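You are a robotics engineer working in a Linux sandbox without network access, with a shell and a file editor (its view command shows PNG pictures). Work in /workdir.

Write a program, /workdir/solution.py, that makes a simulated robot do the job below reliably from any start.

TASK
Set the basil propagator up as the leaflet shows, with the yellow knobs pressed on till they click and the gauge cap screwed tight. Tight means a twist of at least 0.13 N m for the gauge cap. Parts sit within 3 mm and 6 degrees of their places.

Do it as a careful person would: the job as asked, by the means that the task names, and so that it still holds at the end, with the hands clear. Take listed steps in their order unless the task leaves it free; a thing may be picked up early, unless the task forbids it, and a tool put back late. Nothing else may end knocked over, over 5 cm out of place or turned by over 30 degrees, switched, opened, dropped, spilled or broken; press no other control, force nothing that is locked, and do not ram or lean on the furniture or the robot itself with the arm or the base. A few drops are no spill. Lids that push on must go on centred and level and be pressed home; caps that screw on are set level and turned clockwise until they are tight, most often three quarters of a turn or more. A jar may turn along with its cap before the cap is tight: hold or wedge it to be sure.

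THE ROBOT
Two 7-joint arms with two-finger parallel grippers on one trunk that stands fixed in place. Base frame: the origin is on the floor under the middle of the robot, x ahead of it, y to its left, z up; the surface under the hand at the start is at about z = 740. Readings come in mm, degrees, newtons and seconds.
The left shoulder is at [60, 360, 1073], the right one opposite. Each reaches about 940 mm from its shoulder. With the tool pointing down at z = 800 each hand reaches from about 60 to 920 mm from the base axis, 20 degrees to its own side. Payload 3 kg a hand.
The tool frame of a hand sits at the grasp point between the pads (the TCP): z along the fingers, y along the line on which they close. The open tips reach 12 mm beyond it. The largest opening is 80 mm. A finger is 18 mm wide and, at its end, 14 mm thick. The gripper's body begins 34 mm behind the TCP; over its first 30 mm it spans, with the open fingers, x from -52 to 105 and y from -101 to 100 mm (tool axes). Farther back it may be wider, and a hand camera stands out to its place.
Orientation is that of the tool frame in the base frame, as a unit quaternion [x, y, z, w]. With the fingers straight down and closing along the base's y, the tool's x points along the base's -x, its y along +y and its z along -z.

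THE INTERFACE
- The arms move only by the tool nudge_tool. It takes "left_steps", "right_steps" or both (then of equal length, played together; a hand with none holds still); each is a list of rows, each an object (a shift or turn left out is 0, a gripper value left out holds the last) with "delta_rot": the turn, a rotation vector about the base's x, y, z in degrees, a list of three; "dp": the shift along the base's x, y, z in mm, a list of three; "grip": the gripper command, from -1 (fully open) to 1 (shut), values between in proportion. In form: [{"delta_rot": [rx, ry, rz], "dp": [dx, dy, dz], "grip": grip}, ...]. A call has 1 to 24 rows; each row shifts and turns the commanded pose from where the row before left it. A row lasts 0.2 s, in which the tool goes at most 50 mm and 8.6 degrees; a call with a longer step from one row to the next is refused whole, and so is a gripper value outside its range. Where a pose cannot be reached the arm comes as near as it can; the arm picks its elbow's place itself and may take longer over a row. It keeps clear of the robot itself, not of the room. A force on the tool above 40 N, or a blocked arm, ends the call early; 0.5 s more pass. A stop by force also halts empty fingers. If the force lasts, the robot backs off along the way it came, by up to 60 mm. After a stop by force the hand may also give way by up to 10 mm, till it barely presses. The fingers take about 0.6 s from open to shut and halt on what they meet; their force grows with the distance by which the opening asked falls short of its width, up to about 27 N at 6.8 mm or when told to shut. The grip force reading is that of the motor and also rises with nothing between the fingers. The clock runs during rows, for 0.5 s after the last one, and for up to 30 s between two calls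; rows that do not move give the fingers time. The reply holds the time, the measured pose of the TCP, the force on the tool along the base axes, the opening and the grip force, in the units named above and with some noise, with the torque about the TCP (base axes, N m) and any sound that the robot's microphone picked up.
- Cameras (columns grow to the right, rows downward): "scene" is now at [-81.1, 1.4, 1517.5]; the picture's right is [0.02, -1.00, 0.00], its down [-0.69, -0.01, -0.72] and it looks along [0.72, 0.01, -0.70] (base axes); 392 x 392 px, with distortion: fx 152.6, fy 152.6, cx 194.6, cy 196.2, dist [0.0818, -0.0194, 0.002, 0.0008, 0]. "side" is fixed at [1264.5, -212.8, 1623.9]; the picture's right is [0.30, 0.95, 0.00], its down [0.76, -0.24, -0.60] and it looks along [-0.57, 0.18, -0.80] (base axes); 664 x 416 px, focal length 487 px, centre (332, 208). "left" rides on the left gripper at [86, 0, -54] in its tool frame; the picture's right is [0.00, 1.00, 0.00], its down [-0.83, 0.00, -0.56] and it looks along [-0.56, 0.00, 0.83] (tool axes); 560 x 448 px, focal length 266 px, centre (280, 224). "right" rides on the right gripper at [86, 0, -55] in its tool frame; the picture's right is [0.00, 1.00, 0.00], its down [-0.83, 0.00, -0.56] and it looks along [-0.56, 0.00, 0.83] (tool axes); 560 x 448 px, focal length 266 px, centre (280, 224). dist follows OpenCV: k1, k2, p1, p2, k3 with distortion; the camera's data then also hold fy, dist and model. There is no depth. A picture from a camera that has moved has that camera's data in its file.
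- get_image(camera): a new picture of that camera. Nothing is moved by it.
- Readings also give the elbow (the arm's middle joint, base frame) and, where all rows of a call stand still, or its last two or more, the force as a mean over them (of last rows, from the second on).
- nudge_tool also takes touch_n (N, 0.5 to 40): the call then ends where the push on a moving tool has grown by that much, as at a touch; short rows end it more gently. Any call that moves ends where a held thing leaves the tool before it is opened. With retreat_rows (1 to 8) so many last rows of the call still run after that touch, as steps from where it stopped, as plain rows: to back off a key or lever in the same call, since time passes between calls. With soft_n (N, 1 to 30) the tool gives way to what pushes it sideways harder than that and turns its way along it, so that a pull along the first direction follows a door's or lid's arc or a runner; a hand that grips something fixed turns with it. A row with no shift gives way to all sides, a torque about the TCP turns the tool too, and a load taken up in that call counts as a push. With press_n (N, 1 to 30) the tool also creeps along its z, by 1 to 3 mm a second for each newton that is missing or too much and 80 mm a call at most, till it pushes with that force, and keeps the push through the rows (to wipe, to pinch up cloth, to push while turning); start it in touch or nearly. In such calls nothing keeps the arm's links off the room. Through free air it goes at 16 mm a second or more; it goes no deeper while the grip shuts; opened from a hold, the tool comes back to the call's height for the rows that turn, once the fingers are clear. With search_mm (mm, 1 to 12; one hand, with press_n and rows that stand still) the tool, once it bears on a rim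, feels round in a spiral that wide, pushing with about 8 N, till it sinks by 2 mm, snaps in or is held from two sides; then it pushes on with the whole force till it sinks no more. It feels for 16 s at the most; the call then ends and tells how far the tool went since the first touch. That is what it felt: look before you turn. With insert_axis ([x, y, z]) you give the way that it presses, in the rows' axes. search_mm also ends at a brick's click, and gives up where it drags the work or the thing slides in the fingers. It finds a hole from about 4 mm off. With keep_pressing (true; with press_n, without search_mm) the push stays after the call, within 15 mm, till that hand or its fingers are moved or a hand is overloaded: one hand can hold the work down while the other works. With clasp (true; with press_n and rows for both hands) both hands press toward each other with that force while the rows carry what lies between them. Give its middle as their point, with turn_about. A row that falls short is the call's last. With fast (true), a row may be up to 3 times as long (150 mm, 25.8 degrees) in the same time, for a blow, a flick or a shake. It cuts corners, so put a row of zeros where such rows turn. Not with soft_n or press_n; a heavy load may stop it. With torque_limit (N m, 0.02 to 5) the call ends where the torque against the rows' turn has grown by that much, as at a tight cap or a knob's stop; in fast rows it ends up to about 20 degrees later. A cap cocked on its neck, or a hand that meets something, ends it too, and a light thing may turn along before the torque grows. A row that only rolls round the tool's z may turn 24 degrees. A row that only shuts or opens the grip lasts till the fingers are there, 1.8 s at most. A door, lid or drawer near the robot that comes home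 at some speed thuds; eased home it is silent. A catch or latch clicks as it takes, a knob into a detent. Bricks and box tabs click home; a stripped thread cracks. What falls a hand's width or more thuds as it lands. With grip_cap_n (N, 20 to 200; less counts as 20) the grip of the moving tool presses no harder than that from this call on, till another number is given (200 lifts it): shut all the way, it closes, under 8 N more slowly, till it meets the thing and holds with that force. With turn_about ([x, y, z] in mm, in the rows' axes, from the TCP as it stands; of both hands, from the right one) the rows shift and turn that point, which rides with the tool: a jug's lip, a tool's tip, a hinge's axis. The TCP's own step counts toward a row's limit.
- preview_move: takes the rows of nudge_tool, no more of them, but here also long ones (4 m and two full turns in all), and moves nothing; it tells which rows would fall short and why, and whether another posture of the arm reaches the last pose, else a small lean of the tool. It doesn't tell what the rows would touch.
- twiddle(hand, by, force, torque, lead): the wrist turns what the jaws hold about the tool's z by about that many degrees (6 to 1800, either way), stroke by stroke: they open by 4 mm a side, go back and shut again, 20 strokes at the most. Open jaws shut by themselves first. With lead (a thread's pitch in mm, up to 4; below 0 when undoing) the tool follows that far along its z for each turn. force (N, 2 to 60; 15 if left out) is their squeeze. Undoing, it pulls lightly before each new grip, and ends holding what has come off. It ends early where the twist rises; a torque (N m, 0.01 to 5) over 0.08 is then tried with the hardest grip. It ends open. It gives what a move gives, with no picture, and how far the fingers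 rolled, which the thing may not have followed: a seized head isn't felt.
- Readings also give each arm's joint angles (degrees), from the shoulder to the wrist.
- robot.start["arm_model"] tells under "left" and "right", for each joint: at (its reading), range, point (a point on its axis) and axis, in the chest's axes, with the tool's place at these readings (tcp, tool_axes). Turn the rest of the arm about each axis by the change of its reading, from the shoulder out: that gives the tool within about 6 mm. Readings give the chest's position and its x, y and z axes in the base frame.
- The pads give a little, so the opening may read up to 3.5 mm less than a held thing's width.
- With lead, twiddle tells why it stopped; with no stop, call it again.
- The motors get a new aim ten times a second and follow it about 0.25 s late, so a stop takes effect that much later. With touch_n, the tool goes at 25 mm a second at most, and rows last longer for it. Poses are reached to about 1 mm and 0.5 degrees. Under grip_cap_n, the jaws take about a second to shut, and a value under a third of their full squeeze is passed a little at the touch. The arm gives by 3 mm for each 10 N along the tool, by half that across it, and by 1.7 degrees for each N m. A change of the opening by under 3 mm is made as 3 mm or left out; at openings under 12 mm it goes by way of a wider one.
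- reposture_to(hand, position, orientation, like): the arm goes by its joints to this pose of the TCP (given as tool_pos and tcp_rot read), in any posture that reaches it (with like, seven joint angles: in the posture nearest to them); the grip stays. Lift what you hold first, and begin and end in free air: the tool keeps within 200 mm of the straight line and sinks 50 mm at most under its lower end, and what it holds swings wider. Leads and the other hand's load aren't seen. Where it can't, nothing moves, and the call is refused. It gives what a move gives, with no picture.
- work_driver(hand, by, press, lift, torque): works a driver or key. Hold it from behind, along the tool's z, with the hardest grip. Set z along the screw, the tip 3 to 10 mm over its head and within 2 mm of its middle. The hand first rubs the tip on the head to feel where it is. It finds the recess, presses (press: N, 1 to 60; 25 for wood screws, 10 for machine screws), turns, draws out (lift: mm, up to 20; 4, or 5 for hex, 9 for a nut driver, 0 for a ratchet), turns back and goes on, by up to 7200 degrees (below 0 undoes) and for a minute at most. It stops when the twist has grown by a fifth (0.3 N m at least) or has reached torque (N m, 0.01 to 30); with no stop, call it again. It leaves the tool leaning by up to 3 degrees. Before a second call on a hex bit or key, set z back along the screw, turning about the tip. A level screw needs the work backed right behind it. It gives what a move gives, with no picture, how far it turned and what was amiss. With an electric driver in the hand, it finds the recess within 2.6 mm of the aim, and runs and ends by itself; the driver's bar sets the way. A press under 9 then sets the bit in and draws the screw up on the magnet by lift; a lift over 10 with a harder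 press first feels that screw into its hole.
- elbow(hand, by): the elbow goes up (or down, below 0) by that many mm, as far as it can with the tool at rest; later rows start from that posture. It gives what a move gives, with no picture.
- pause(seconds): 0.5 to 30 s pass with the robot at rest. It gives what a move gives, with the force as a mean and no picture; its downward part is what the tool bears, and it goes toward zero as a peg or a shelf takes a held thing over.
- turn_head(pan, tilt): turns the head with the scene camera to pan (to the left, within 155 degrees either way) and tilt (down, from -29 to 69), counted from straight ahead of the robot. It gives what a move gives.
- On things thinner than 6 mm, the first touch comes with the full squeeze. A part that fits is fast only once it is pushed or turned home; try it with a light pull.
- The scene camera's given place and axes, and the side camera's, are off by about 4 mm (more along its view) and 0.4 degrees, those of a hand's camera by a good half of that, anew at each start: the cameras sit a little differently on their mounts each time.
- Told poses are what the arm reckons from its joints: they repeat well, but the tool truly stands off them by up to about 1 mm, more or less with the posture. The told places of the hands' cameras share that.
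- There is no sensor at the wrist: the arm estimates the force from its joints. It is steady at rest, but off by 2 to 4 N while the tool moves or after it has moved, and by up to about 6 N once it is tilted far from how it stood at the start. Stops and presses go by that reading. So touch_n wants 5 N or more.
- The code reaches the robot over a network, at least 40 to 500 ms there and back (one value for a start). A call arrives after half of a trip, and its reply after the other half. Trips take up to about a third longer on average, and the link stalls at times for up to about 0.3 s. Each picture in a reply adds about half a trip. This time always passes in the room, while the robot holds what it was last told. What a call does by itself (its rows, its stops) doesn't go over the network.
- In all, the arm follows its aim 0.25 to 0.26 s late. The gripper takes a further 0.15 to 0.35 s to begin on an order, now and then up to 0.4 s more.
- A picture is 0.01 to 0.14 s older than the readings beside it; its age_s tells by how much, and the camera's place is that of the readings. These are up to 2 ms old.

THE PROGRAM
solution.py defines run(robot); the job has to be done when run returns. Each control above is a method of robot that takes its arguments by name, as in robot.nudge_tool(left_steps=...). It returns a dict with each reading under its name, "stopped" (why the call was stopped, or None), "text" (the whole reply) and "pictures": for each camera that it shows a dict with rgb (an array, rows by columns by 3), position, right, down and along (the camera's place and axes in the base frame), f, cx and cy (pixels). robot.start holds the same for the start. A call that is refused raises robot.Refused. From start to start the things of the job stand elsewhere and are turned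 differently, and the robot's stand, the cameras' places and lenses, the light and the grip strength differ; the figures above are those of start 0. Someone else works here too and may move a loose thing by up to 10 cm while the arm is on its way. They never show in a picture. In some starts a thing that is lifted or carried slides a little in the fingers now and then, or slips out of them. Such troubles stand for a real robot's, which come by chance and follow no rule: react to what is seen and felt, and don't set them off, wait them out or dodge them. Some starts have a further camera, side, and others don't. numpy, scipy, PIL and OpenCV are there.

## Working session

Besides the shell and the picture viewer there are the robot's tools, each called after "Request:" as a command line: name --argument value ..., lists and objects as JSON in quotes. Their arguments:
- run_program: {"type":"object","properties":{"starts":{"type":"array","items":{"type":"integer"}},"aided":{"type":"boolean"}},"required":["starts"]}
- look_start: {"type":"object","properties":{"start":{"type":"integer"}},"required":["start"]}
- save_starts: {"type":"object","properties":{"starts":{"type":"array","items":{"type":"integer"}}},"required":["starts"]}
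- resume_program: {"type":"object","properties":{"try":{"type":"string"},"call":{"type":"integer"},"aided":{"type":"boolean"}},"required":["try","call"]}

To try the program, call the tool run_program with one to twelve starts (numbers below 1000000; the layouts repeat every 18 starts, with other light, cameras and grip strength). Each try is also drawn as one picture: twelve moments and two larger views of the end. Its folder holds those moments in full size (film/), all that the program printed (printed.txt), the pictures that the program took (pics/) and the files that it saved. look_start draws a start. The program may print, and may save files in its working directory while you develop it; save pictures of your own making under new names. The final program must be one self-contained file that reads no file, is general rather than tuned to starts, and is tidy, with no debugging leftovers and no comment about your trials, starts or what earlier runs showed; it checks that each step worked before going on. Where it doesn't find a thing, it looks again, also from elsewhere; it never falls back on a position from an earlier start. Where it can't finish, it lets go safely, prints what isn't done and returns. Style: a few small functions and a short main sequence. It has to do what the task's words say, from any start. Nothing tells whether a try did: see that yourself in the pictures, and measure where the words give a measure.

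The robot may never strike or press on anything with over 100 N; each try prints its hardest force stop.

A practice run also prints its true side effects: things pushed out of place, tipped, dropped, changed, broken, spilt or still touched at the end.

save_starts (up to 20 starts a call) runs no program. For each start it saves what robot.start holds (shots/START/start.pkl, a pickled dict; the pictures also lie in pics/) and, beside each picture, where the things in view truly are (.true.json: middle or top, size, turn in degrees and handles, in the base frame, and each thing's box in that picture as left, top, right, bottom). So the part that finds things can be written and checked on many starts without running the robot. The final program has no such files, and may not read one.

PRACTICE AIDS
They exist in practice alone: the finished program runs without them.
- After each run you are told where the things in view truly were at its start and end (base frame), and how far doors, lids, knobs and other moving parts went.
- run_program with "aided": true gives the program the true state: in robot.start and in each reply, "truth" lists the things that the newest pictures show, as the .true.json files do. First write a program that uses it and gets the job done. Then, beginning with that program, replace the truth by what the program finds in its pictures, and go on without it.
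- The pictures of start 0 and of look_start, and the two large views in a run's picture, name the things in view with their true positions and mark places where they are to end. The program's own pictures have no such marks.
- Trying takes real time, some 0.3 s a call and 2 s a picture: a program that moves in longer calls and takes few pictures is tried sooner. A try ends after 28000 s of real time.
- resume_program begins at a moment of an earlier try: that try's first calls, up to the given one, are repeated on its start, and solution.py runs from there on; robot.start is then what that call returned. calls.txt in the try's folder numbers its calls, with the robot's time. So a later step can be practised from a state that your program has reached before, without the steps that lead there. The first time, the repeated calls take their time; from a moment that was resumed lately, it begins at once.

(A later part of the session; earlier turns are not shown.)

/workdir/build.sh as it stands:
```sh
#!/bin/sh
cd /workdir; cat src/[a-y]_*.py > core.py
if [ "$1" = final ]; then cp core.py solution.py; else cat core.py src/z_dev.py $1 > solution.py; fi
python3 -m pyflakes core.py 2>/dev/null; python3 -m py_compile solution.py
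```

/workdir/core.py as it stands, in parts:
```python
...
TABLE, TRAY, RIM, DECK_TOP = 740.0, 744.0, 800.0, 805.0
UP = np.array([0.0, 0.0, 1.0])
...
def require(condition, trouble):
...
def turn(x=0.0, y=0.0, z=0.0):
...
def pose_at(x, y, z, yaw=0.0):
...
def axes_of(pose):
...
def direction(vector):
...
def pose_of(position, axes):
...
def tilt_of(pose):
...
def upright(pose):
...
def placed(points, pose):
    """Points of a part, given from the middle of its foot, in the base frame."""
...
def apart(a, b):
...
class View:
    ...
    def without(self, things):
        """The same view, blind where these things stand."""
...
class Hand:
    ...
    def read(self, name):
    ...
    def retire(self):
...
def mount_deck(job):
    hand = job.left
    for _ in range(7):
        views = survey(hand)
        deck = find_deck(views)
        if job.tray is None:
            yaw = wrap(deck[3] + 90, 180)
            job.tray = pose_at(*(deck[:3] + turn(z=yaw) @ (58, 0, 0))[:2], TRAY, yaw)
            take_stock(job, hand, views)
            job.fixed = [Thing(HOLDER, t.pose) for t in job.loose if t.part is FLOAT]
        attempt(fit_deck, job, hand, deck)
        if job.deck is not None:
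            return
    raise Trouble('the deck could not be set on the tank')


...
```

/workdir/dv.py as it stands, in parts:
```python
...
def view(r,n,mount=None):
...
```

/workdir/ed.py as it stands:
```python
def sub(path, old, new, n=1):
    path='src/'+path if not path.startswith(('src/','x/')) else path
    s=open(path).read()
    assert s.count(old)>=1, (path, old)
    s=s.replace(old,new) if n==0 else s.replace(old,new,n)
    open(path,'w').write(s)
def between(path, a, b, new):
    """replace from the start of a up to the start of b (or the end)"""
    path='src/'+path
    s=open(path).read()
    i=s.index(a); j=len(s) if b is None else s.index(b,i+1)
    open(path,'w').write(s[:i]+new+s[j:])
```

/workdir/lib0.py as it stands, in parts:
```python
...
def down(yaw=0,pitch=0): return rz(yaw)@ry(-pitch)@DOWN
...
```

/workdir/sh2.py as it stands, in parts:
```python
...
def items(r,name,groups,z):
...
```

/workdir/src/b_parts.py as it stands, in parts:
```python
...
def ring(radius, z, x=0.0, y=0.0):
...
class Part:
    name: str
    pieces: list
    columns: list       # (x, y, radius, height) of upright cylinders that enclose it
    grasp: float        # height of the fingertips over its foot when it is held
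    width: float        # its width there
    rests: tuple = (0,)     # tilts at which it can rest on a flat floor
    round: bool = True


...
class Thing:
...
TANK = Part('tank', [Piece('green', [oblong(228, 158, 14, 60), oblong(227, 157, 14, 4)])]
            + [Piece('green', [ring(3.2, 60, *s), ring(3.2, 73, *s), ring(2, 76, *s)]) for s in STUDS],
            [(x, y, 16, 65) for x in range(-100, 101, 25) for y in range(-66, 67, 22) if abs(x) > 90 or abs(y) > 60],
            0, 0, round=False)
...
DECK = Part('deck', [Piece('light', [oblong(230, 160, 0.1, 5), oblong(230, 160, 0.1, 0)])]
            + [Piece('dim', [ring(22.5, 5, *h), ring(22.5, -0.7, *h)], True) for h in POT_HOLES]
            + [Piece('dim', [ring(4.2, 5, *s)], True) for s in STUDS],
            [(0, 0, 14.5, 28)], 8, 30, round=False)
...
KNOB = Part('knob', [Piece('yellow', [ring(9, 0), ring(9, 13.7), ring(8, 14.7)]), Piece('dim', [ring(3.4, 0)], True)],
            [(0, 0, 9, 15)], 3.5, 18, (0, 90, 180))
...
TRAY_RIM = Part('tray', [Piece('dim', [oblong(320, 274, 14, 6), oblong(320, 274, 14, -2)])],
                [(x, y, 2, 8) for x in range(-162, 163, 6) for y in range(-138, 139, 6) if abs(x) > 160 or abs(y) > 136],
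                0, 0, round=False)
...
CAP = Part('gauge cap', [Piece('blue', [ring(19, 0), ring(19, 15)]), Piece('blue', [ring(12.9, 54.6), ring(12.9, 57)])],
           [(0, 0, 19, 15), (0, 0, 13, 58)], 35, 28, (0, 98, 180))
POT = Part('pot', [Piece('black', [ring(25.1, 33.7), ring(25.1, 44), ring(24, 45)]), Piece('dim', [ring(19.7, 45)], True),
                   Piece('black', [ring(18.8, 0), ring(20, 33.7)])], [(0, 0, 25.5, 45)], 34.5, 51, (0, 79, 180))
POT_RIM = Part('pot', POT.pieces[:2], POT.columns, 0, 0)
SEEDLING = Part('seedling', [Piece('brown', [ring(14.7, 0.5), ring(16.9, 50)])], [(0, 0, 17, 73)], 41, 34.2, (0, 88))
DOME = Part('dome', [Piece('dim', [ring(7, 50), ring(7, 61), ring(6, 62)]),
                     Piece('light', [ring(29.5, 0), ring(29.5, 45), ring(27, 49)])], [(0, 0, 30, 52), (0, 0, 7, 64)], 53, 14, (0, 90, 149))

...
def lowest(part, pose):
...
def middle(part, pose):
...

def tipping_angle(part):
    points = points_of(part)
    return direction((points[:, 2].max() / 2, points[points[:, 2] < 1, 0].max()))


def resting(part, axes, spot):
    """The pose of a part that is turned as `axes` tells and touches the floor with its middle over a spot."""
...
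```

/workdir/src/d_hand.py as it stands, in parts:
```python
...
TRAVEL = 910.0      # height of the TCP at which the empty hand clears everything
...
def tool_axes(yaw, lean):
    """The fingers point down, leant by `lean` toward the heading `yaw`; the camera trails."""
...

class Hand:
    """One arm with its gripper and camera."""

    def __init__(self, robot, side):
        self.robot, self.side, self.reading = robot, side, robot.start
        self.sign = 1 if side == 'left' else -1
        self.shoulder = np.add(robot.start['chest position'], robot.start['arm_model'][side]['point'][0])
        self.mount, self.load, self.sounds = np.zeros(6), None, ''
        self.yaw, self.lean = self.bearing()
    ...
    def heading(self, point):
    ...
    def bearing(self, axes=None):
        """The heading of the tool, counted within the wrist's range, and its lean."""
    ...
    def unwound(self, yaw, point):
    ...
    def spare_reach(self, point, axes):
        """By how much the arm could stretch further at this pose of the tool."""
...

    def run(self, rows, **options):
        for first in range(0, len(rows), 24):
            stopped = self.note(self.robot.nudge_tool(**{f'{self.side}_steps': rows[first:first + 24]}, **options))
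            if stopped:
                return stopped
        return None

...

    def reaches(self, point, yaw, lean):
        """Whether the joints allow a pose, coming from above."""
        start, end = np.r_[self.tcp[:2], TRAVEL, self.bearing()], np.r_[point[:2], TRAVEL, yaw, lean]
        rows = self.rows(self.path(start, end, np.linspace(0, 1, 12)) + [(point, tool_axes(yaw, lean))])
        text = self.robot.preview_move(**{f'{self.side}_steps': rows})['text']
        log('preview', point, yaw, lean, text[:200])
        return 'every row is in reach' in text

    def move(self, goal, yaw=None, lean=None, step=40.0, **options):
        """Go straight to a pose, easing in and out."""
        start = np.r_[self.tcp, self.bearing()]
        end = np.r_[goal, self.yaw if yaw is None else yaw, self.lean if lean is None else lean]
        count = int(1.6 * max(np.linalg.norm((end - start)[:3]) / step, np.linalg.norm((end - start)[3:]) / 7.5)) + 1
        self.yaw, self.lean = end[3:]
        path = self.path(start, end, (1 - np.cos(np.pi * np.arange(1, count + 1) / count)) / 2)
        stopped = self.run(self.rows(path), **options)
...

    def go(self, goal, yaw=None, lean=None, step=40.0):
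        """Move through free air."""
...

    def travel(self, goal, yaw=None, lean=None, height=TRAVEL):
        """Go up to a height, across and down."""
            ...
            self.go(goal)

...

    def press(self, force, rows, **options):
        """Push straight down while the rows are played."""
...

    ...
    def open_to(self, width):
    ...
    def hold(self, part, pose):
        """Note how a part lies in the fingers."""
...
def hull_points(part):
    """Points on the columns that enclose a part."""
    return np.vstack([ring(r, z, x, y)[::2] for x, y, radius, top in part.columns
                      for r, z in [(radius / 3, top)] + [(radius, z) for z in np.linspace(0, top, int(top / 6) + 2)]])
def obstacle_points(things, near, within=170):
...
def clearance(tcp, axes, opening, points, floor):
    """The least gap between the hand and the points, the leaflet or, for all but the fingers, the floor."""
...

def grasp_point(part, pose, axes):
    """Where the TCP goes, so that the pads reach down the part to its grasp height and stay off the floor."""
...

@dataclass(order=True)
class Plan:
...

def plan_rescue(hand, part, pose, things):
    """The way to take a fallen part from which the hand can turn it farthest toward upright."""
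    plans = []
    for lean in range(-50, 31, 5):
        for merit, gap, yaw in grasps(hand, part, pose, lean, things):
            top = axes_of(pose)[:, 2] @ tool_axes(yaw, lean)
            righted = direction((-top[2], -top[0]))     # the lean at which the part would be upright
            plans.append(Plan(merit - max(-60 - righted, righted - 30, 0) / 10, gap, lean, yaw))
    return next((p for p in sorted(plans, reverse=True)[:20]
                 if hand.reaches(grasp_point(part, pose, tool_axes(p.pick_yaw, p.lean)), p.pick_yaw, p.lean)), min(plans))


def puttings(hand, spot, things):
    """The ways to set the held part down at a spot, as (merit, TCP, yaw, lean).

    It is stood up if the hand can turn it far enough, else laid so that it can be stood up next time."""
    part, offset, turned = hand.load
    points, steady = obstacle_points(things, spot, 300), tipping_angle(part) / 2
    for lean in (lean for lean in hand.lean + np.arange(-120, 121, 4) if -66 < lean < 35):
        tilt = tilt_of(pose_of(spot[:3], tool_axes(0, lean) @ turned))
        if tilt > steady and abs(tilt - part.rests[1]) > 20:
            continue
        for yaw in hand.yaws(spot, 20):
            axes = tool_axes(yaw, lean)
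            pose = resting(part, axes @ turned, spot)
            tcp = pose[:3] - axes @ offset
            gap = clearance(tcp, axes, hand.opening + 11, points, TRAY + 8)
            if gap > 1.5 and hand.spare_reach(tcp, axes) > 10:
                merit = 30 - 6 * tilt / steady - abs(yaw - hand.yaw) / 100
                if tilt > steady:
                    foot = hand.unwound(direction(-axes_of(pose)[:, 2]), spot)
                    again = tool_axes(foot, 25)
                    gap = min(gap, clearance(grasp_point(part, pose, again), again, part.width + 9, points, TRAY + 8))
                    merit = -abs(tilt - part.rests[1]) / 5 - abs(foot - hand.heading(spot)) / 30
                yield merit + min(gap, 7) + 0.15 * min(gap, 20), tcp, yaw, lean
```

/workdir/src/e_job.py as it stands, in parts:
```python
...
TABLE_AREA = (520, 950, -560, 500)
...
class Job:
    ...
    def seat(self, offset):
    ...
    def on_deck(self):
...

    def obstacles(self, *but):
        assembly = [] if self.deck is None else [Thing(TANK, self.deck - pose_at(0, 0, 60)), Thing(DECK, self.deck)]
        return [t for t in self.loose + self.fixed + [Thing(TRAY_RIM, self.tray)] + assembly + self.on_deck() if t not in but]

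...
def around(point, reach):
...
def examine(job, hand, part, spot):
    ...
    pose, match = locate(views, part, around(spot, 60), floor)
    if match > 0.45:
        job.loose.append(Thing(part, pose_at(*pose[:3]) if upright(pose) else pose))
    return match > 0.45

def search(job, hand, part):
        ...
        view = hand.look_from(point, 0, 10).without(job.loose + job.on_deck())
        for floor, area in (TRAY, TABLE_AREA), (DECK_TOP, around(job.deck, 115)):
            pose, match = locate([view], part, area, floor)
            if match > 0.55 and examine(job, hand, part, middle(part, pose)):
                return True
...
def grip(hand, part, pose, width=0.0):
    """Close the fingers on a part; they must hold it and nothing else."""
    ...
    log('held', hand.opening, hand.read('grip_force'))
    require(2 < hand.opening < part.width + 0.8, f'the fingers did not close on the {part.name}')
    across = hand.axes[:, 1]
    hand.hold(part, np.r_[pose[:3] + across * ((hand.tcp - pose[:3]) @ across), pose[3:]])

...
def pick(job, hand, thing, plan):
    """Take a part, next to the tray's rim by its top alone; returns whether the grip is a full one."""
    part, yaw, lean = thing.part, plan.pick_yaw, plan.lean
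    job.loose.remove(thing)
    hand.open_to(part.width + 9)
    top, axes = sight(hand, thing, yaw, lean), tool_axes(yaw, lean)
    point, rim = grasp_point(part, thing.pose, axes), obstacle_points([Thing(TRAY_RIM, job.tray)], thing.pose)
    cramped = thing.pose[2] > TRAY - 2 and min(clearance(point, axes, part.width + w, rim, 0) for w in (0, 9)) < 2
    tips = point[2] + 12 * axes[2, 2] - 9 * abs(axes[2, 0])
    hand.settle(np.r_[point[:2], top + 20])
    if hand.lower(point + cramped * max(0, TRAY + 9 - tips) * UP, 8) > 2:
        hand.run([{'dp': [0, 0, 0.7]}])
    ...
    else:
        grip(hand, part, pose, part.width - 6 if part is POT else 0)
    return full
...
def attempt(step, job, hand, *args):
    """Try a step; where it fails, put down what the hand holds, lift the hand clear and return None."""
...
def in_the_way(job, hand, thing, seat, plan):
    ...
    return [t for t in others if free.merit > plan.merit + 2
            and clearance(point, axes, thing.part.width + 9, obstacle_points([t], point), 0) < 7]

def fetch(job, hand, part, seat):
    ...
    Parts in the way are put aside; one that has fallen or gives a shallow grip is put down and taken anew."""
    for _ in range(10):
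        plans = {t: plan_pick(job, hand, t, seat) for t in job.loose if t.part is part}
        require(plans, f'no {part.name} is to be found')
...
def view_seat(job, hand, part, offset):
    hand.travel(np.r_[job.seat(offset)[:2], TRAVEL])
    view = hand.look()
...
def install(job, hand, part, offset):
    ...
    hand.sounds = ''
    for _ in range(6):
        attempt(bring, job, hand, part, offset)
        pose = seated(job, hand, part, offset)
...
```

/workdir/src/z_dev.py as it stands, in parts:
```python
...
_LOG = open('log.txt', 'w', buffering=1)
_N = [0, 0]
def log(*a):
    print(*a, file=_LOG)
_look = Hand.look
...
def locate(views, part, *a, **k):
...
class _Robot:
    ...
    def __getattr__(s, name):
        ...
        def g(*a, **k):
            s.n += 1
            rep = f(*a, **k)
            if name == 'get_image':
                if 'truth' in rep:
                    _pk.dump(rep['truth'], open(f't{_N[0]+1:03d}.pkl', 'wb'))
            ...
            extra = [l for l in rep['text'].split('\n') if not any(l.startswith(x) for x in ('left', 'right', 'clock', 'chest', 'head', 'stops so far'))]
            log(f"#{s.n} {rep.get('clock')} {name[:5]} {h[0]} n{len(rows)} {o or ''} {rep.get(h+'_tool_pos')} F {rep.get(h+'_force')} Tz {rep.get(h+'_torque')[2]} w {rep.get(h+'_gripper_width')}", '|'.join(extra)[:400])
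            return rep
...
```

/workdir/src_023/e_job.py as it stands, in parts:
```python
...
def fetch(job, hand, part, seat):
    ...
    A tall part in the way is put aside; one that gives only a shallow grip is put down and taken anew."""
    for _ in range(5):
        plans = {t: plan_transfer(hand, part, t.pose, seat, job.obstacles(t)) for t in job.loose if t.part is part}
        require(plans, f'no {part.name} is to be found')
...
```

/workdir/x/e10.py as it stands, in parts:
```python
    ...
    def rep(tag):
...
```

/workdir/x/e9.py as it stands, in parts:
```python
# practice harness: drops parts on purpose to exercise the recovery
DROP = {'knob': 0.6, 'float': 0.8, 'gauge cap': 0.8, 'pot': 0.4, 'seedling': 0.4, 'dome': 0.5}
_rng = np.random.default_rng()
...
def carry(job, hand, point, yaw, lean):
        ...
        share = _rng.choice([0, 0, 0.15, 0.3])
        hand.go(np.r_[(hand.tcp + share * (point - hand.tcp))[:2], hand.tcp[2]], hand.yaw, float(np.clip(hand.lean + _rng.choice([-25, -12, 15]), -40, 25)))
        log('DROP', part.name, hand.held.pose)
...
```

Request:
run_program --starts '[231]' --aided true

```text
start 231: the program ran to its end; ended at 85 s after 31 calls; force stops 0; side effects: none; picture: runs/028_start231/film.png
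truly, at the start (base frame, mm): propagator tank middle [737.0, -60.0, 778.0], turned 86.0 degrees; planting deck middle [665.0, 237.0, 758.0], turned -87.0 degrees; level float middle [843.0, 295.0, 796.0], turned -87.0 degrees; seedling pot middle [593.0, -273.0, 766.0], turned -91.0 degrees; basil seedling middle [592.0, -355.0, 780.0], turned 179.0 degrees; clear dome middle [591.0, -440.0, 776.0], turned -91.0 degrees; seedling pot middle [671.0, -274.0, 766.0], turned -91.0 degrees; basil seedling middle [670.0, -356.0, 780.0], turned -146.0 degrees; clear dome middle [669.0, -441.0, 776.0], turned -91.0 degrees; seedling pot middle [749.0, -275.0, 766.0], turned -91.0 degrees; basil seedling middle [748.0, -357.0, 780.0], turned -111.0 degrees; clear dome middle [747.0, -442.0, 776.0], turned -91.0 degrees; seedling pot middle [827.0, -276.0, 766.0], turned -91.0 degrees; basil seedling middle [826.0, -358.0, 780.0], turned -76.0 degrees; clear dome middle [825.0, -443.0, 776.0], turned -91.0 degrees; locking knob middle [864.0, 363.0, 751.0], turned 92.0 degrees
truly, at the end (base frame, mm): propagator tank middle [737.0, -60.0, 778.0], turned 86.0 degrees; planting deck middle [665.0, 237.0, 758.0], turned -87.0 degrees; level float middle [843.0, 295.0, 796.0], turned -87.0 degrees; seedling pot middle [593.0, -273.0, 766.0], turned -91.0 degrees; basil seedling middle [592.0, -355.0, 780.0], turned 179.0 degrees; clear dome middle [591.0, -440.0, 776.0], turned -91.0 degrees; seedling pot middle [671.0, -274.0, 766.0], turned -91.0 degrees; basil seedling middle [670.0, -356.0, 780.0], turned -146.0 degrees; clear dome middle [669.0, -441.0, 776.0], turned -91.0 degrees; seedling pot middle [749.0, -275.0, 766.0], turned -91.0 degrees; basil seedling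 middle [748.0, -357.0, 780.0], turned -111.0 degrees; clear dome middle [747.0, -442.0, 776.0], turned -91.0 degrees; seedling pot middle [827.0, -276.0, 766.0], turned -91.0 degrees; basil seedling middle [826.0, -358.0, 780.0], turned -76.0 degrees; clear dome middle [825.0, -443.0, 776.0], turned -91.0 degrees; locking knob middle [864.0, 363.0, 751.0], turned 92.0 degrees
```

```bash
cd /workdir; grep -E '^(J|T) ' runs/028*/log.txt | sed -e 's/  */ /g' | cut -c1-170
```

```text
J (0, 0) [ 570. -360.1 890.2] [ 0. -0.] [-0.6, 10.4, 0.5, 135.5, -0.2, 34.1, 0.2] [197.9, -361.1, 1369.0]
J (0, 15) [ 570.1 -359.6 889.7] [-0.1 14.9] [-0.3, 8.2, 0.2, 145.3, -0.8, 11.5, 0.7] [187.1, -360.2, 1374.1]
J (0, 30) [ 570.2 -359.9 890. ] [ 0.3 30.1] [-3.2, 10.7, 3.6, 152.4, 2.0, -13.2, -2.2] [200.0, -363.0, 1368.0]
J (40, 30) [ 570.7 -360.3 890.3] [40. 29.8] [-80.4, 34.6, 65.8, 144.8, -47.6, 6.6, -16.2] [169.1, -552.1, 1313.9]
J (90, 30) [ 569.6 -360.3 890.3] [89.7 30.2] [-86.7, 62.6, 78.2, 130.7, -43.5, 49.1, -70.0] [157.1, -643.0, 1203.8]
J (90, 0) [ 569.9 -360.3 890. ] [90. 0.1] [-75.7, 42.0, 76.0, 131.2, -55.0, 52.4, -53.0] [193.0, -559.9, 1293.9]
J (90, -50) [ 570.2 -359.7 889.2] [ 90.2 -50.2] [-38.4, 33.7, 57.1, 123.7, -74.0, 86.0, -29.4] [270.1, -438.0, 1311.0]
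J (45, -60) [ 570. -360.2 890.5] [ 44.8 -59.9] [-23.1, 49.4, 44.8, 92.2, -49.3, 115.0, -8.7] [339.0, -415.9, 1234.0]
J (0, -66) [ 570.5 -360.1 890. ] [ 0.2 -66. ] [-24.9, 59.4, 37.7, 71.2, -18.7, 125.0, 17.6] [358.1, -443.0, 1177.8]
J (0, 0) [ 569.3 -360.1 889.8] [ 0.3 -0.2] [-56.0, 18.5, 54.6, 134.5, -25.0, 37.4, 17.4] [197.2, -443.0, 1357.1]
J (-60, 28) [ 570.7 -360. 889.9] [-60.1 28.1] [-26.6, 11.1, 29.5, 138.0, -62.3, 34.3, 115.5] [195.9, -383.0, 1368.9]
J (-90, 0) [ 569.9 -359.8 889.7] [-90. 0.1] [-40.6, 13.7, 39.7, 135.1, -15.4, 35.3, 101.0] [198.0, -408.7, 1365.2]
J (-90, -50) [ 569.9 -360. 890. ] [-90.2 -49.9] [-71.0, 34.6, 59.0, 128.9, 25.8, 48.3, 56.6] [197.0, -540.1, 1308.8]
J (-60, -60) [ 569.9 -360.1 889.6] [-59.9 -60. ] [-60.3, 49.0, 52.5, 106.7, 8.7, 80.3, 49.9] [251.1, -562.9, 1243.1]
J (0, 0) [ 570. -359.2 890.2] [-0.1 -0.2] [-62.8, 22.9, 61.6, 133.7, -32.5, 39.9, 22.9] [197.1, -468.0, 1349.1]
J (0, 0) [ 699.2 -360.8 889.4] [-0. -0.1] [-44.1, 41.1, 49.9, 104.8, -39.1, 53.1, 23.8] [282.2, -487.0, 1276.0]
J (0, 15) [ 699.7 -359.8 890.9] [-0. 15.3] [-46.1, 35.4, 46.7, 115.7, -48.5, 31.0, 32.2] [261.9, -484.0, 1298.0]
J (0, 30) [ 701.1 -359.7 890. ] [ 0.3 30. ] [-39.3, 31.8, 34.1, 119.4, -71.1, 10.6, 54.0] [263.2, -466.1, 1305.9]
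J (40, 30) [ 699.6 -360.5 889.6] [40.1 30. ] [-65.2, 52.1, 61.5, 118.6, -54.4, 21.7, -13.2] [241.0, -578.0, 1235.9]
J (90, 30) [ 700.2 -359.9 890.4] [89.9 30. ] [-66.3, 71.3, 74.7, 102.1, -44.0, 59.3, -71.8] [255.9, -608.1, 1153.9]
J (90, 0) [ 700. -360.1 889.9] [89.9 -0.2] [-55.0, 55.3, 66.8, 102.7, -57.5, 64.0, -57.2] [282.0, -545.0, 1226.0]
J (90, -50) [ 699.9 -359.6 889.5] [ 89.9 -49.7] [-25.1, 48.5, 48.0, 95.7, -79.0, 91.6, -40.4] [334.1, -420.2, 1240.8]
J (45, -60) [ 698.5 -358.5 890.6] [ 45.1 -60.2] [0.5, 76.3, 35.6, 33.2, -64.9, 130.0, -33.2] [381.9, -309.0, 1082.0]
J (0, -66) [ 621.9 -361.4 889.4] [ -0. -65.7] [-16.8, 78.0, 47.7, 36.6, -32.8, 141.4, 16.4] [385.1, -393.9, 1084.1]
J (0, 0) [ 700.1 -359.4 890.1] [ 0.2 -0.3] [-55.3, 56.4, 67.8, 102.3, -58.3, 65.2, 32.6] [282.1, -547.0, 1221.9]
J (-60, 28) [ 700.4 -360.4 890.5] [-60. 28.1] [-44.1, 41.3, 55.0, 110.6, -76.9, 58.4, 112.9] [281.8, -480.8, 1278.8]
J (-90, 0) [ 700. -360. 890.1] [-90. -0.] [-50.5, 47.7, 58.9, 103.8, -48.4, 57.8, 118.5] [280.9, -517.0, 1254.0]
J (-90, -50) [ 700. -360.1 890.2] [-89.9 -49.8] [-66.6, 70.2, 69.4, 100.8, -16.9, 55.2, 88.1] [253.3, -611.1, 1152.9]
J (-60, -60) [ 699.9 -359.9 889.5] [-59.8 -60.3] [-48.7, 80.7, 68.8, 65.3, -15.7, 97.6, 68.5] [327.0, -547.1, 1094.8]
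J (0, 0) [ 699.8 -359.7 890.1] [-0. 0.] [-57.2, 60.2, 71.3, 102.3, -62.7, 67.9, 34.6] [281.0, -559.1, 1207.0]
```

```bash
cd /workdir; cp -r src src_027; python3 - <<'E'
from ed import *
# parts
sub('b_parts.py',"    round: bool = True\n","    upturned: tuple = None  # grasp and width when it stands on its head, if they differ\n    round: bool = True\n")
sub('b_parts.py',"35, 28, (0, 98, 180))","35, 28, (0, 98, 180), (2, 38))")
sub('b_parts.py',"34.5, 51, (0, 79, 180))","34.5, 51, (0, 79, 180), (8, 40))")
sub('b_parts.py',"53, 14, (0, 90, 149))","53, 14, (0, 90, 149), (2, 59))")
sub('b_parts.py',"def tipping_angle(part):",'''def hold_on(part, pose):
    """The height over its foot to which the pads reach along a part, and its width there."""
    if part.upturned and tilt_of(pose) > 120:
        return part.upturned
    return part.grasp - 8 * (part is SEEDLING and not upright(pose)), part.width


def tipping_angle(part):''')
# hand
sub('d_hand.py','''    def run(self, rows, **options):''','''    def run(self, rows, **options):
        rows = [part for row in rows for part in short_rows(row)]''')
sub('d_hand.py','''class Hand:''','''def short_rows(row):
    """A row cut into as many as the robot's limits ask for."""
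    count = int(max(np.linalg.norm(row.get('dp', 0)) / 49, np.linalg.norm(row.get('delta_rot', 0)) / 8.5)) + 1
    return [{key: value if key == 'grip' else np.divide(value, count).tolist() for key, value in row.items()}] * count


class Hand:''')
sub('d_hand.py',"rows = [part for row in rows for part in short_rows(row)]","rows = [short for row in rows for short in short_rows(row)]")
between('d_hand.py','    def reaches(self','    def move(self','''    def stages(self, end):
        """The way to (x, y, z, yaw, lean). A tool that leans far turns only while upright, or the wrist winds up."""
        if max(abs(self.lean), abs(end[4])) < 29:
            return [end]
        return [np.r_[self.tcp[:2], end[2], self.yaw, 0], np.r_[end[:4], 0], end]

    def reaches(self, point, yaw, lean):
        """Whether the joints allow a pose, coming from above."""
        ways = [np.r_[self.tcp[:2], TRAVEL, self.bearing()]] + self.stages(np.r_[point[:2], TRAVEL, yaw, lean])
        path = [pose for way in zip(ways, ways[1:]) for pose in self.path(*way, np.linspace(0, 1, 7))]
        rows = self.rows(path + [(point, tool_axes(yaw, lean))])
        text = self.robot.preview_move(**{f'{self.side}_steps': rows})['text']
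        log('preview', point, yaw, lean, text[:200])
        return 'every row is in reach' in text

''')
between('d_hand.py','    def travel(self','    def press(self','''    def travel(self, goal, yaw, lean, height=TRAVEL):
        """Go up to a height, across and down."""
        if self.tcp[2] < height - 5:
            self.go(np.r_[self.tcp[:2], height])
        for way in self.stages(np.r_[goal[:2], max(height, goal[2]), yaw, lean]):
            self.go(way[:3], *way[3:])
        if goal[2] < height - 1:
            self.go(goal)

    def settle(self, goal, within=0.55):
        """Correct the play of the joints."""
        self.go(goal, step=10)
        for _ in range(4):
            if apart(self.tcp, goal) > within:
                self.run([{'dp': (0.7 * (goal - self.tcp)).tolist()}])
        require(apart(self.tcp, goal) < 4, f'the {self.side} arm falls short')

    def lower(self, goal, step=4.0):
        """Go down to a point or a touch; returns the height left. A leaning tool feels less finely."""
        self.move(goal, step=step, touch_n=max(6, 3 + abs(self.lean) / 8))
        return self.tcp[2] - goal[2]

''')
sub('e_job.py',"hand.travel(np.r_[job.seat(offset)[:2], TRAVEL])","hand.travel(np.r_[job.seat(offset)[:2], TRAVEL], hand.yaw, np.clip(hand.lean, -18, 28))")
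sub('d_hand.py',"np.vstack([ring(r, z, x, y)[::2] for x,","np.vstack([ring(r, z, x, y)[::2 if r > 2 else 8] for x,")
between('d_hand.py','def grasp_point(','@dataclass(order','''def wrist_fits(hand, tcp, axes, points):
    """Whether the wrist of a leaning hand stays bent, and clear of the points and the floor."""
    outward = turn(z=hand.heading(tcp))[:, 0]
    hinge = np.cross(axes[:, 2], UP - outward)
    hinge /= np.linalg.norm(hinge)
    centre = tcp - 207 * axes[:, 2] + 88 * np.cross(hinge, axes[:, 2])
    nearest = centre + np.clip((points - centre) @ hinge, -95, 95)[:, None] * hinge
    gap = np.linalg.norm(points - nearest, axis=1).min(initial=centre[2] - 95 * abs(hinge[2]) - TRAY)
    return gap > 65 and np.degrees(np.arcsin(axes[:, 2] @ outward)) < (apart(tcp, hand.shoulder) - 260) / 13


def grasp_point(part, pose, axes):
    """Where the TCP goes, so that the pads reach along the part to its grasp height and stay off the floor."""
    top, across = axes_of(pose)[:, 2], axes[:, 1]
    depth = 5 * np.hypot(top[0], top[1]) * axes[:, 2]
    pads = np.array([(x, 0, z) for x in (-9, 9) for z in (-10, 12)]) @ axes.T
    point = pose[:3] + (hold_on(part, pose)[0] - ((pads - depth) @ top).min()) * top - depth
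    point += across * ((middle(part, pose) - point) @ across)
    return point + max(0, lowest(part, pose) + 2.5 - point[2] - pads[:, 2].min()) * UP


def grasps(hand, part, pose, lean, things):
    """The headings with which the leaning hand reaches a part at `pose`, as (merit, gap, yaw).

    The tray's rim only makes a grip shallow, which will do unless a thin part lies on its side. A knob that
    does so can also be taken by its ends."""
    things = [t for t in things if not (t.part is POT and apart(t.pose, pose) < 5 or t.part is TANK and pose[2] > RIM - 40 and upright(pose))]
    hard, soft = (obstacle_points([t for t in things if (t.part is TRAY_RIM) == rim], pose, 130 + 4 * abs(lean)) for rim in (False, True))
    floor = DECK_TOP if lowest(part, pose) > TRAY + 16 else TRAY + 8
    opening, yaws = hold_on(part, pose)[1] + 9, hand.yaws(pose)
    ways = [(yaw, 4) for yaw in yaws]
    if not upright(pose) and tilt_of(pose) < 170:
        turns = [(0, 4 * (opening > 30)), (180, 4 * (opening > 30))] + [(90, 4), (-90, 4)] * (part is KNOB)
        ways = [(hand.unwound(direction(axes_of(pose)[:, 2]) + by, pose), allowance) for by, allowance in turns]
    options = [(-99.0, -99.0, 0.0)]
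    for yaw, allowance in ways:
        axes = tool_axes(yaw, lean)
        tcp = grasp_point(part, pose, axes)
        if hand.spare_reach(tcp, axes) > 0 and yaws.min() <= yaw <= yaws.max():
            gap = clearance(tcp, axes, opening, hard, floor)
            room = min(gap, allowance + clearance(tcp, axes, opening, soft, floor))
            options.append((min(room, 7) + 0.15 * min(room, 14) - abs(yaw - hand.heading(pose)) / 60, gap, yaw))
    return options


''')
between('d_hand.py','def plan_rescue(',None,'''def plan_rescue(hand, part, pose, things):
    """The way to take a fallen part from which the hand can turn it farthest toward upright."""
    (grasp, width), points, plans = hold_on(part, pose), obstacle_points(things, pose, 400), [Plan(-99, -99, 0, 0)]
    body = placed(hull_points(part)[hull_points(part)[:, 2] < grasp], pose)
    for lean in range(-50, 31, 5):
        for merit, gap, yaw in grasps(hand, part, pose, lean, things)[1:]:
            axes = tool_axes(yaw, lean)
            tcp, top = grasp_point(part, pose, axes), axes_of(pose)[:, 2] @ axes
            righted = direction((-top[2], -top[0]))     # the lean at which the part would be upright
            penalty = 3 + abs(lean) / 10 if abs(top[1]) > 0.7 else max(-60 - righted, righted - 30, 0) / 10
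            if wrist_fits(hand, tcp, axes, points) and clearance(tcp, axes, width + 9, body, 0) > 0:
                plans.append(Plan(merit - penalty, gap, lean, yaw))
    return next((p for p in sorted(plans, reverse=True)[:12]
                 if hand.reaches(grasp_point(part, pose, tool_axes(p.pick_yaw, p.lean)), p.pick_yaw, p.lean)), plans[0])


def puttings(hand, spot, things):
    """The ways to set the held part down at a spot, as (merit, TCP, yaw, lean).

    It is stood up if the hand can turn it far enough, else laid so that it can be stood up next time."""
    part, offset, turned = hand.load
    points, steady = obstacle_points(things, spot, 400), tipping_angle(part) / 2
    for lean in (lean for lean in hand.lean + np.arange(-120, 121, 4) if -66 < lean < 35):
        tilt = tilt_of(pose_of(spot[:3], tool_axes(0, lean) @ turned))
        if tilt > steady and abs(tilt - part.rests[1]) > 20:
            continue
        for yaw in hand.yaws(spot, 20):
            axes = tool_axes(yaw, lean)
            pose = resting(part, axes @ turned, spot)
            tcp = pose[:3] - axes @ offset
            if hand.spare_reach(tcp, axes) < 10 or not wrist_fits(hand, tcp, axes, points):
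                continue
            gap = clearance(tcp, axes, hand.opening + 11, points, TRAY + 8)
            if gap > 1.5:
                merit = 30 - 6 * tilt / steady - abs(yaw - hand.yaw) / 100
                if tilt > steady:
                    foot = hand.unwound(direction(-axes_of(pose)[:, 2]), spot)
                    again = tool_axes(foot, 25)
                    gap = min(gap, clearance(grasp_point(part, pose, again), again, part.width + 9, points, TRAY + 8))
                    merit = -abs(tilt - part.rests[1]) / 5 - abs(abs(foot - hand.heading(spot)) - 60) / 30 - abs(lean) / 50
                yield merit + min(gap, 7) + 0.15 * min(gap, 20), tcp, yaw, lean
''')
# job
sub('e_job.py','''    def obstacles(self, *but):
        assembly = [] if self.deck is None else [Thing(TANK, self.deck - pose_at(0, 0, 60)), Thing(DECK, self.deck)]
        return [t for t in self.loose + self.fixed + [Thing(TRAY_RIM, self.tray)] + assembly + self.on_deck() if t not in but]''',
'''    def base(self):
        return [] if self.deck is None else [Thing(TANK, self.deck - pose_at(0, 0, 60)), Thing(DECK, self.deck)]

    def obstacles(self, *but):
        return [t for t in self.loose + self.fixed + [Thing(TRAY_RIM, self.tray)] + self.base() + self.on_deck() if t not in but]''')
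sub('e_job.py','''    if match > 0.45:
        job.loose.append(Thing(part, pose_at(*pose[:3]) if upright(pose) else pose))
    return match > 0.45''','''    if match > 0.6:
        job.loose.append(Thing(part, pose_at(*pose[:3]) if upright(pose) else pose))
    return match > 0.6''')
sub('e_job.py','''        for floor, area in (TRAY, TABLE_AREA), (DECK_TOP, around(job.deck, 115)):
            pose, match = locate([view], part, area, floor)
''','''        for floor, area, hidden in (TRAY, TABLE_AREA, job.base()), (DECK_TOP, around(job.deck, 115), []):
            pose, match = locate([view.without(hidden)], part, area, floor)
''')
sub('e_job.py','''    require(2 < hand.opening < part.width + 0.8, f'the fingers did not close on the {part.name}')
    across = hand.axes[:, 1]
    hand.hold(part, np.r_[pose[:3] + across * ((hand.tcp - pose[:3]) @ across), pose[3:]])''','''    require(2 < hand.opening < hold_on(part, pose)[1] + 0.8, f'the fingers did not close on the {part.name}')
    across = hand.axes[:, 1]
    hand.hold(part, pose + pose_at(*across * ((hand.tcp - middle(part, pose)) @ across)))''')
sub('e_job.py','''    part, yaw, lean = thing.part, plan.pick_yaw, plan.lean
    job.loose.remove(thing)
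    hand.open_to(part.width + 9)''','''    part, yaw, lean, width = thing.part, plan.pick_yaw, plan.lean, hold_on(thing.part, thing.pose)[1]
    job.loose.remove(thing)
    hand.open_to(width + 9)''')
sub('e_job.py',"min(clearance(point, axes, part.width + w, rim, 0) for w in (0, 9))","min(clearance(point, axes, width + w, rim, 0) for w in (0, 9))")
sub('e_job.py',"TRAY + 9 - tips) * UP, 8) > 2:","TRAY + 9 - tips) * UP, 8 if upright(thing.pose) else 5) > 2:")
sub('e_job.py',"grip(hand, part, pose, part.width - 6 if part is POT else 0)","grip(hand, part, pose, width - 6 if width > 35 else 0)")
sub('e_job.py',"clearance(point, axes, thing.part.width + 9, obstacle_points([t], point), 0) < 7]","clearance(point, axes, hold_on(thing.part, thing.pose)[1] + 9, obstacle_points([t], point), 0) < 7]")
sub('e_job.py',"    for _ in range(10):\n        plans","    for _ in range(7):\n        plans")
sub('e_job.py',"    for _ in range(6):\n        attempt(bring","    for _ in range(5):\n        attempt(bring")
# dev
sub('z_dev.py','''w {rep.get(h+'_gripper_width')}", ''','''w {rep.get(h+'_gripper_width')}" + (f" J {[round(x) for x in rep[h+'_joint angles']]}" if abs(rep[h+'_joint angles'][4]) > 110 or rep[h+'_joint angles'][5] < 0 else ''), ''')
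sub('z_dev.py','''            s.n += 1
''','''            s.n += 1
            if _time.time() - _T0 > CAP_MIN * 60:
                raise TimeoutError('practice time is up')
''')
sub('z_dev.py',"_N = [0, 0]\n","_N = [0, 0]\n_T0, CAP_MIN = _time.time(), 60\n")
E
grep -n "travel(" src/*.py | cut -c1-170; ./build.sh
```

```text
src/d_hand.py:130:    def travel(self, goal, yaw, lean, height=TRAVEL):
src/d_hand.py:196:        self.travel(np.asarray(camera) - tool_axes(yaw, lean) @ CAMERA, yaw, lean)
src/d_hand.py:200:        self.travel(np.array([470.0, 420.0 * self.sign, 980.0]), 0.0, 0.0)
src/e_job.py:76:            hand.travel(point, yaw, 10.0)
src/e_job.py:111:        hand.travel(pose[:3] + height * UP, hand.sign * yaw, 0.0, height=max(TRAVEL, pose[2] + height))
src/e_job.py:141:    hand.travel(hand.within_reach(np.r_[middle(part, thing.pose)[:2], max(TRAVEL, top + 45)], FINGERS_DOWN, 10), side, 0.0)
src/e_job.py:145:    hand.travel(np.r_[grasp_point(part, pose, tool_axes(yaw, lean))[:2], top + 45], yaw, lean)
src/e_job.py:204:    hand.travel(point, yaw, lean, height=max(point[2], top + 25 + np.linalg.norm(hand.load[1])))
src/e_job.py:218:    hand.travel(point + 38 * UP, yaw, lean, height=max(880, hand.tcp[2] + 60))
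src/e_job.py:362:    hand.travel(np.r_[job.seat(offset)[:2], TRAVEL], hand.yaw, np.clip(hand.lean, -18, 28))
src/f_steps.py:16:    hand.travel(wall + 60 * UP, yaw, 0.0)
src/f_steps.py:68:    hand.travel(deck[:3] + 90 * neck, yaw, lean, height=max(TRAVEL, deck[2] + 130))
```

```bash
cd /workdir; cp x/e9.py x/e11.py; python3 - <<'E'
s=open('x/e11.py').read()
s=s.replace("DROP = {'knob': 0.6, 'float': 0.8, 'gauge cap': 0.8, 'pot': 0.4, 'seedling': 0.4, 'dome': 0.5}","DROP = {'knob': 0.6, 'float': 0.8, 'gauge cap': 0.8, 'pot': 0.2, 'seedling': 0.55, 'dome': 0.5}\nCAP_MIN = 45")
s=s.replace("_rng.choice([-25, -12, 15]), -40, 25)","_rng.choice([-25, -12, 12]), -28, 18)")
s+='''
_fit_parts = fit_parts
def fit_parts(job, hand):
    if hand is job.left:
        return hand.retire()
    _fit_parts(job, hand)
'''
open('x/e11.py','w').write(s)
E
./build.sh x/e11.py
```

```text
(no output)
```

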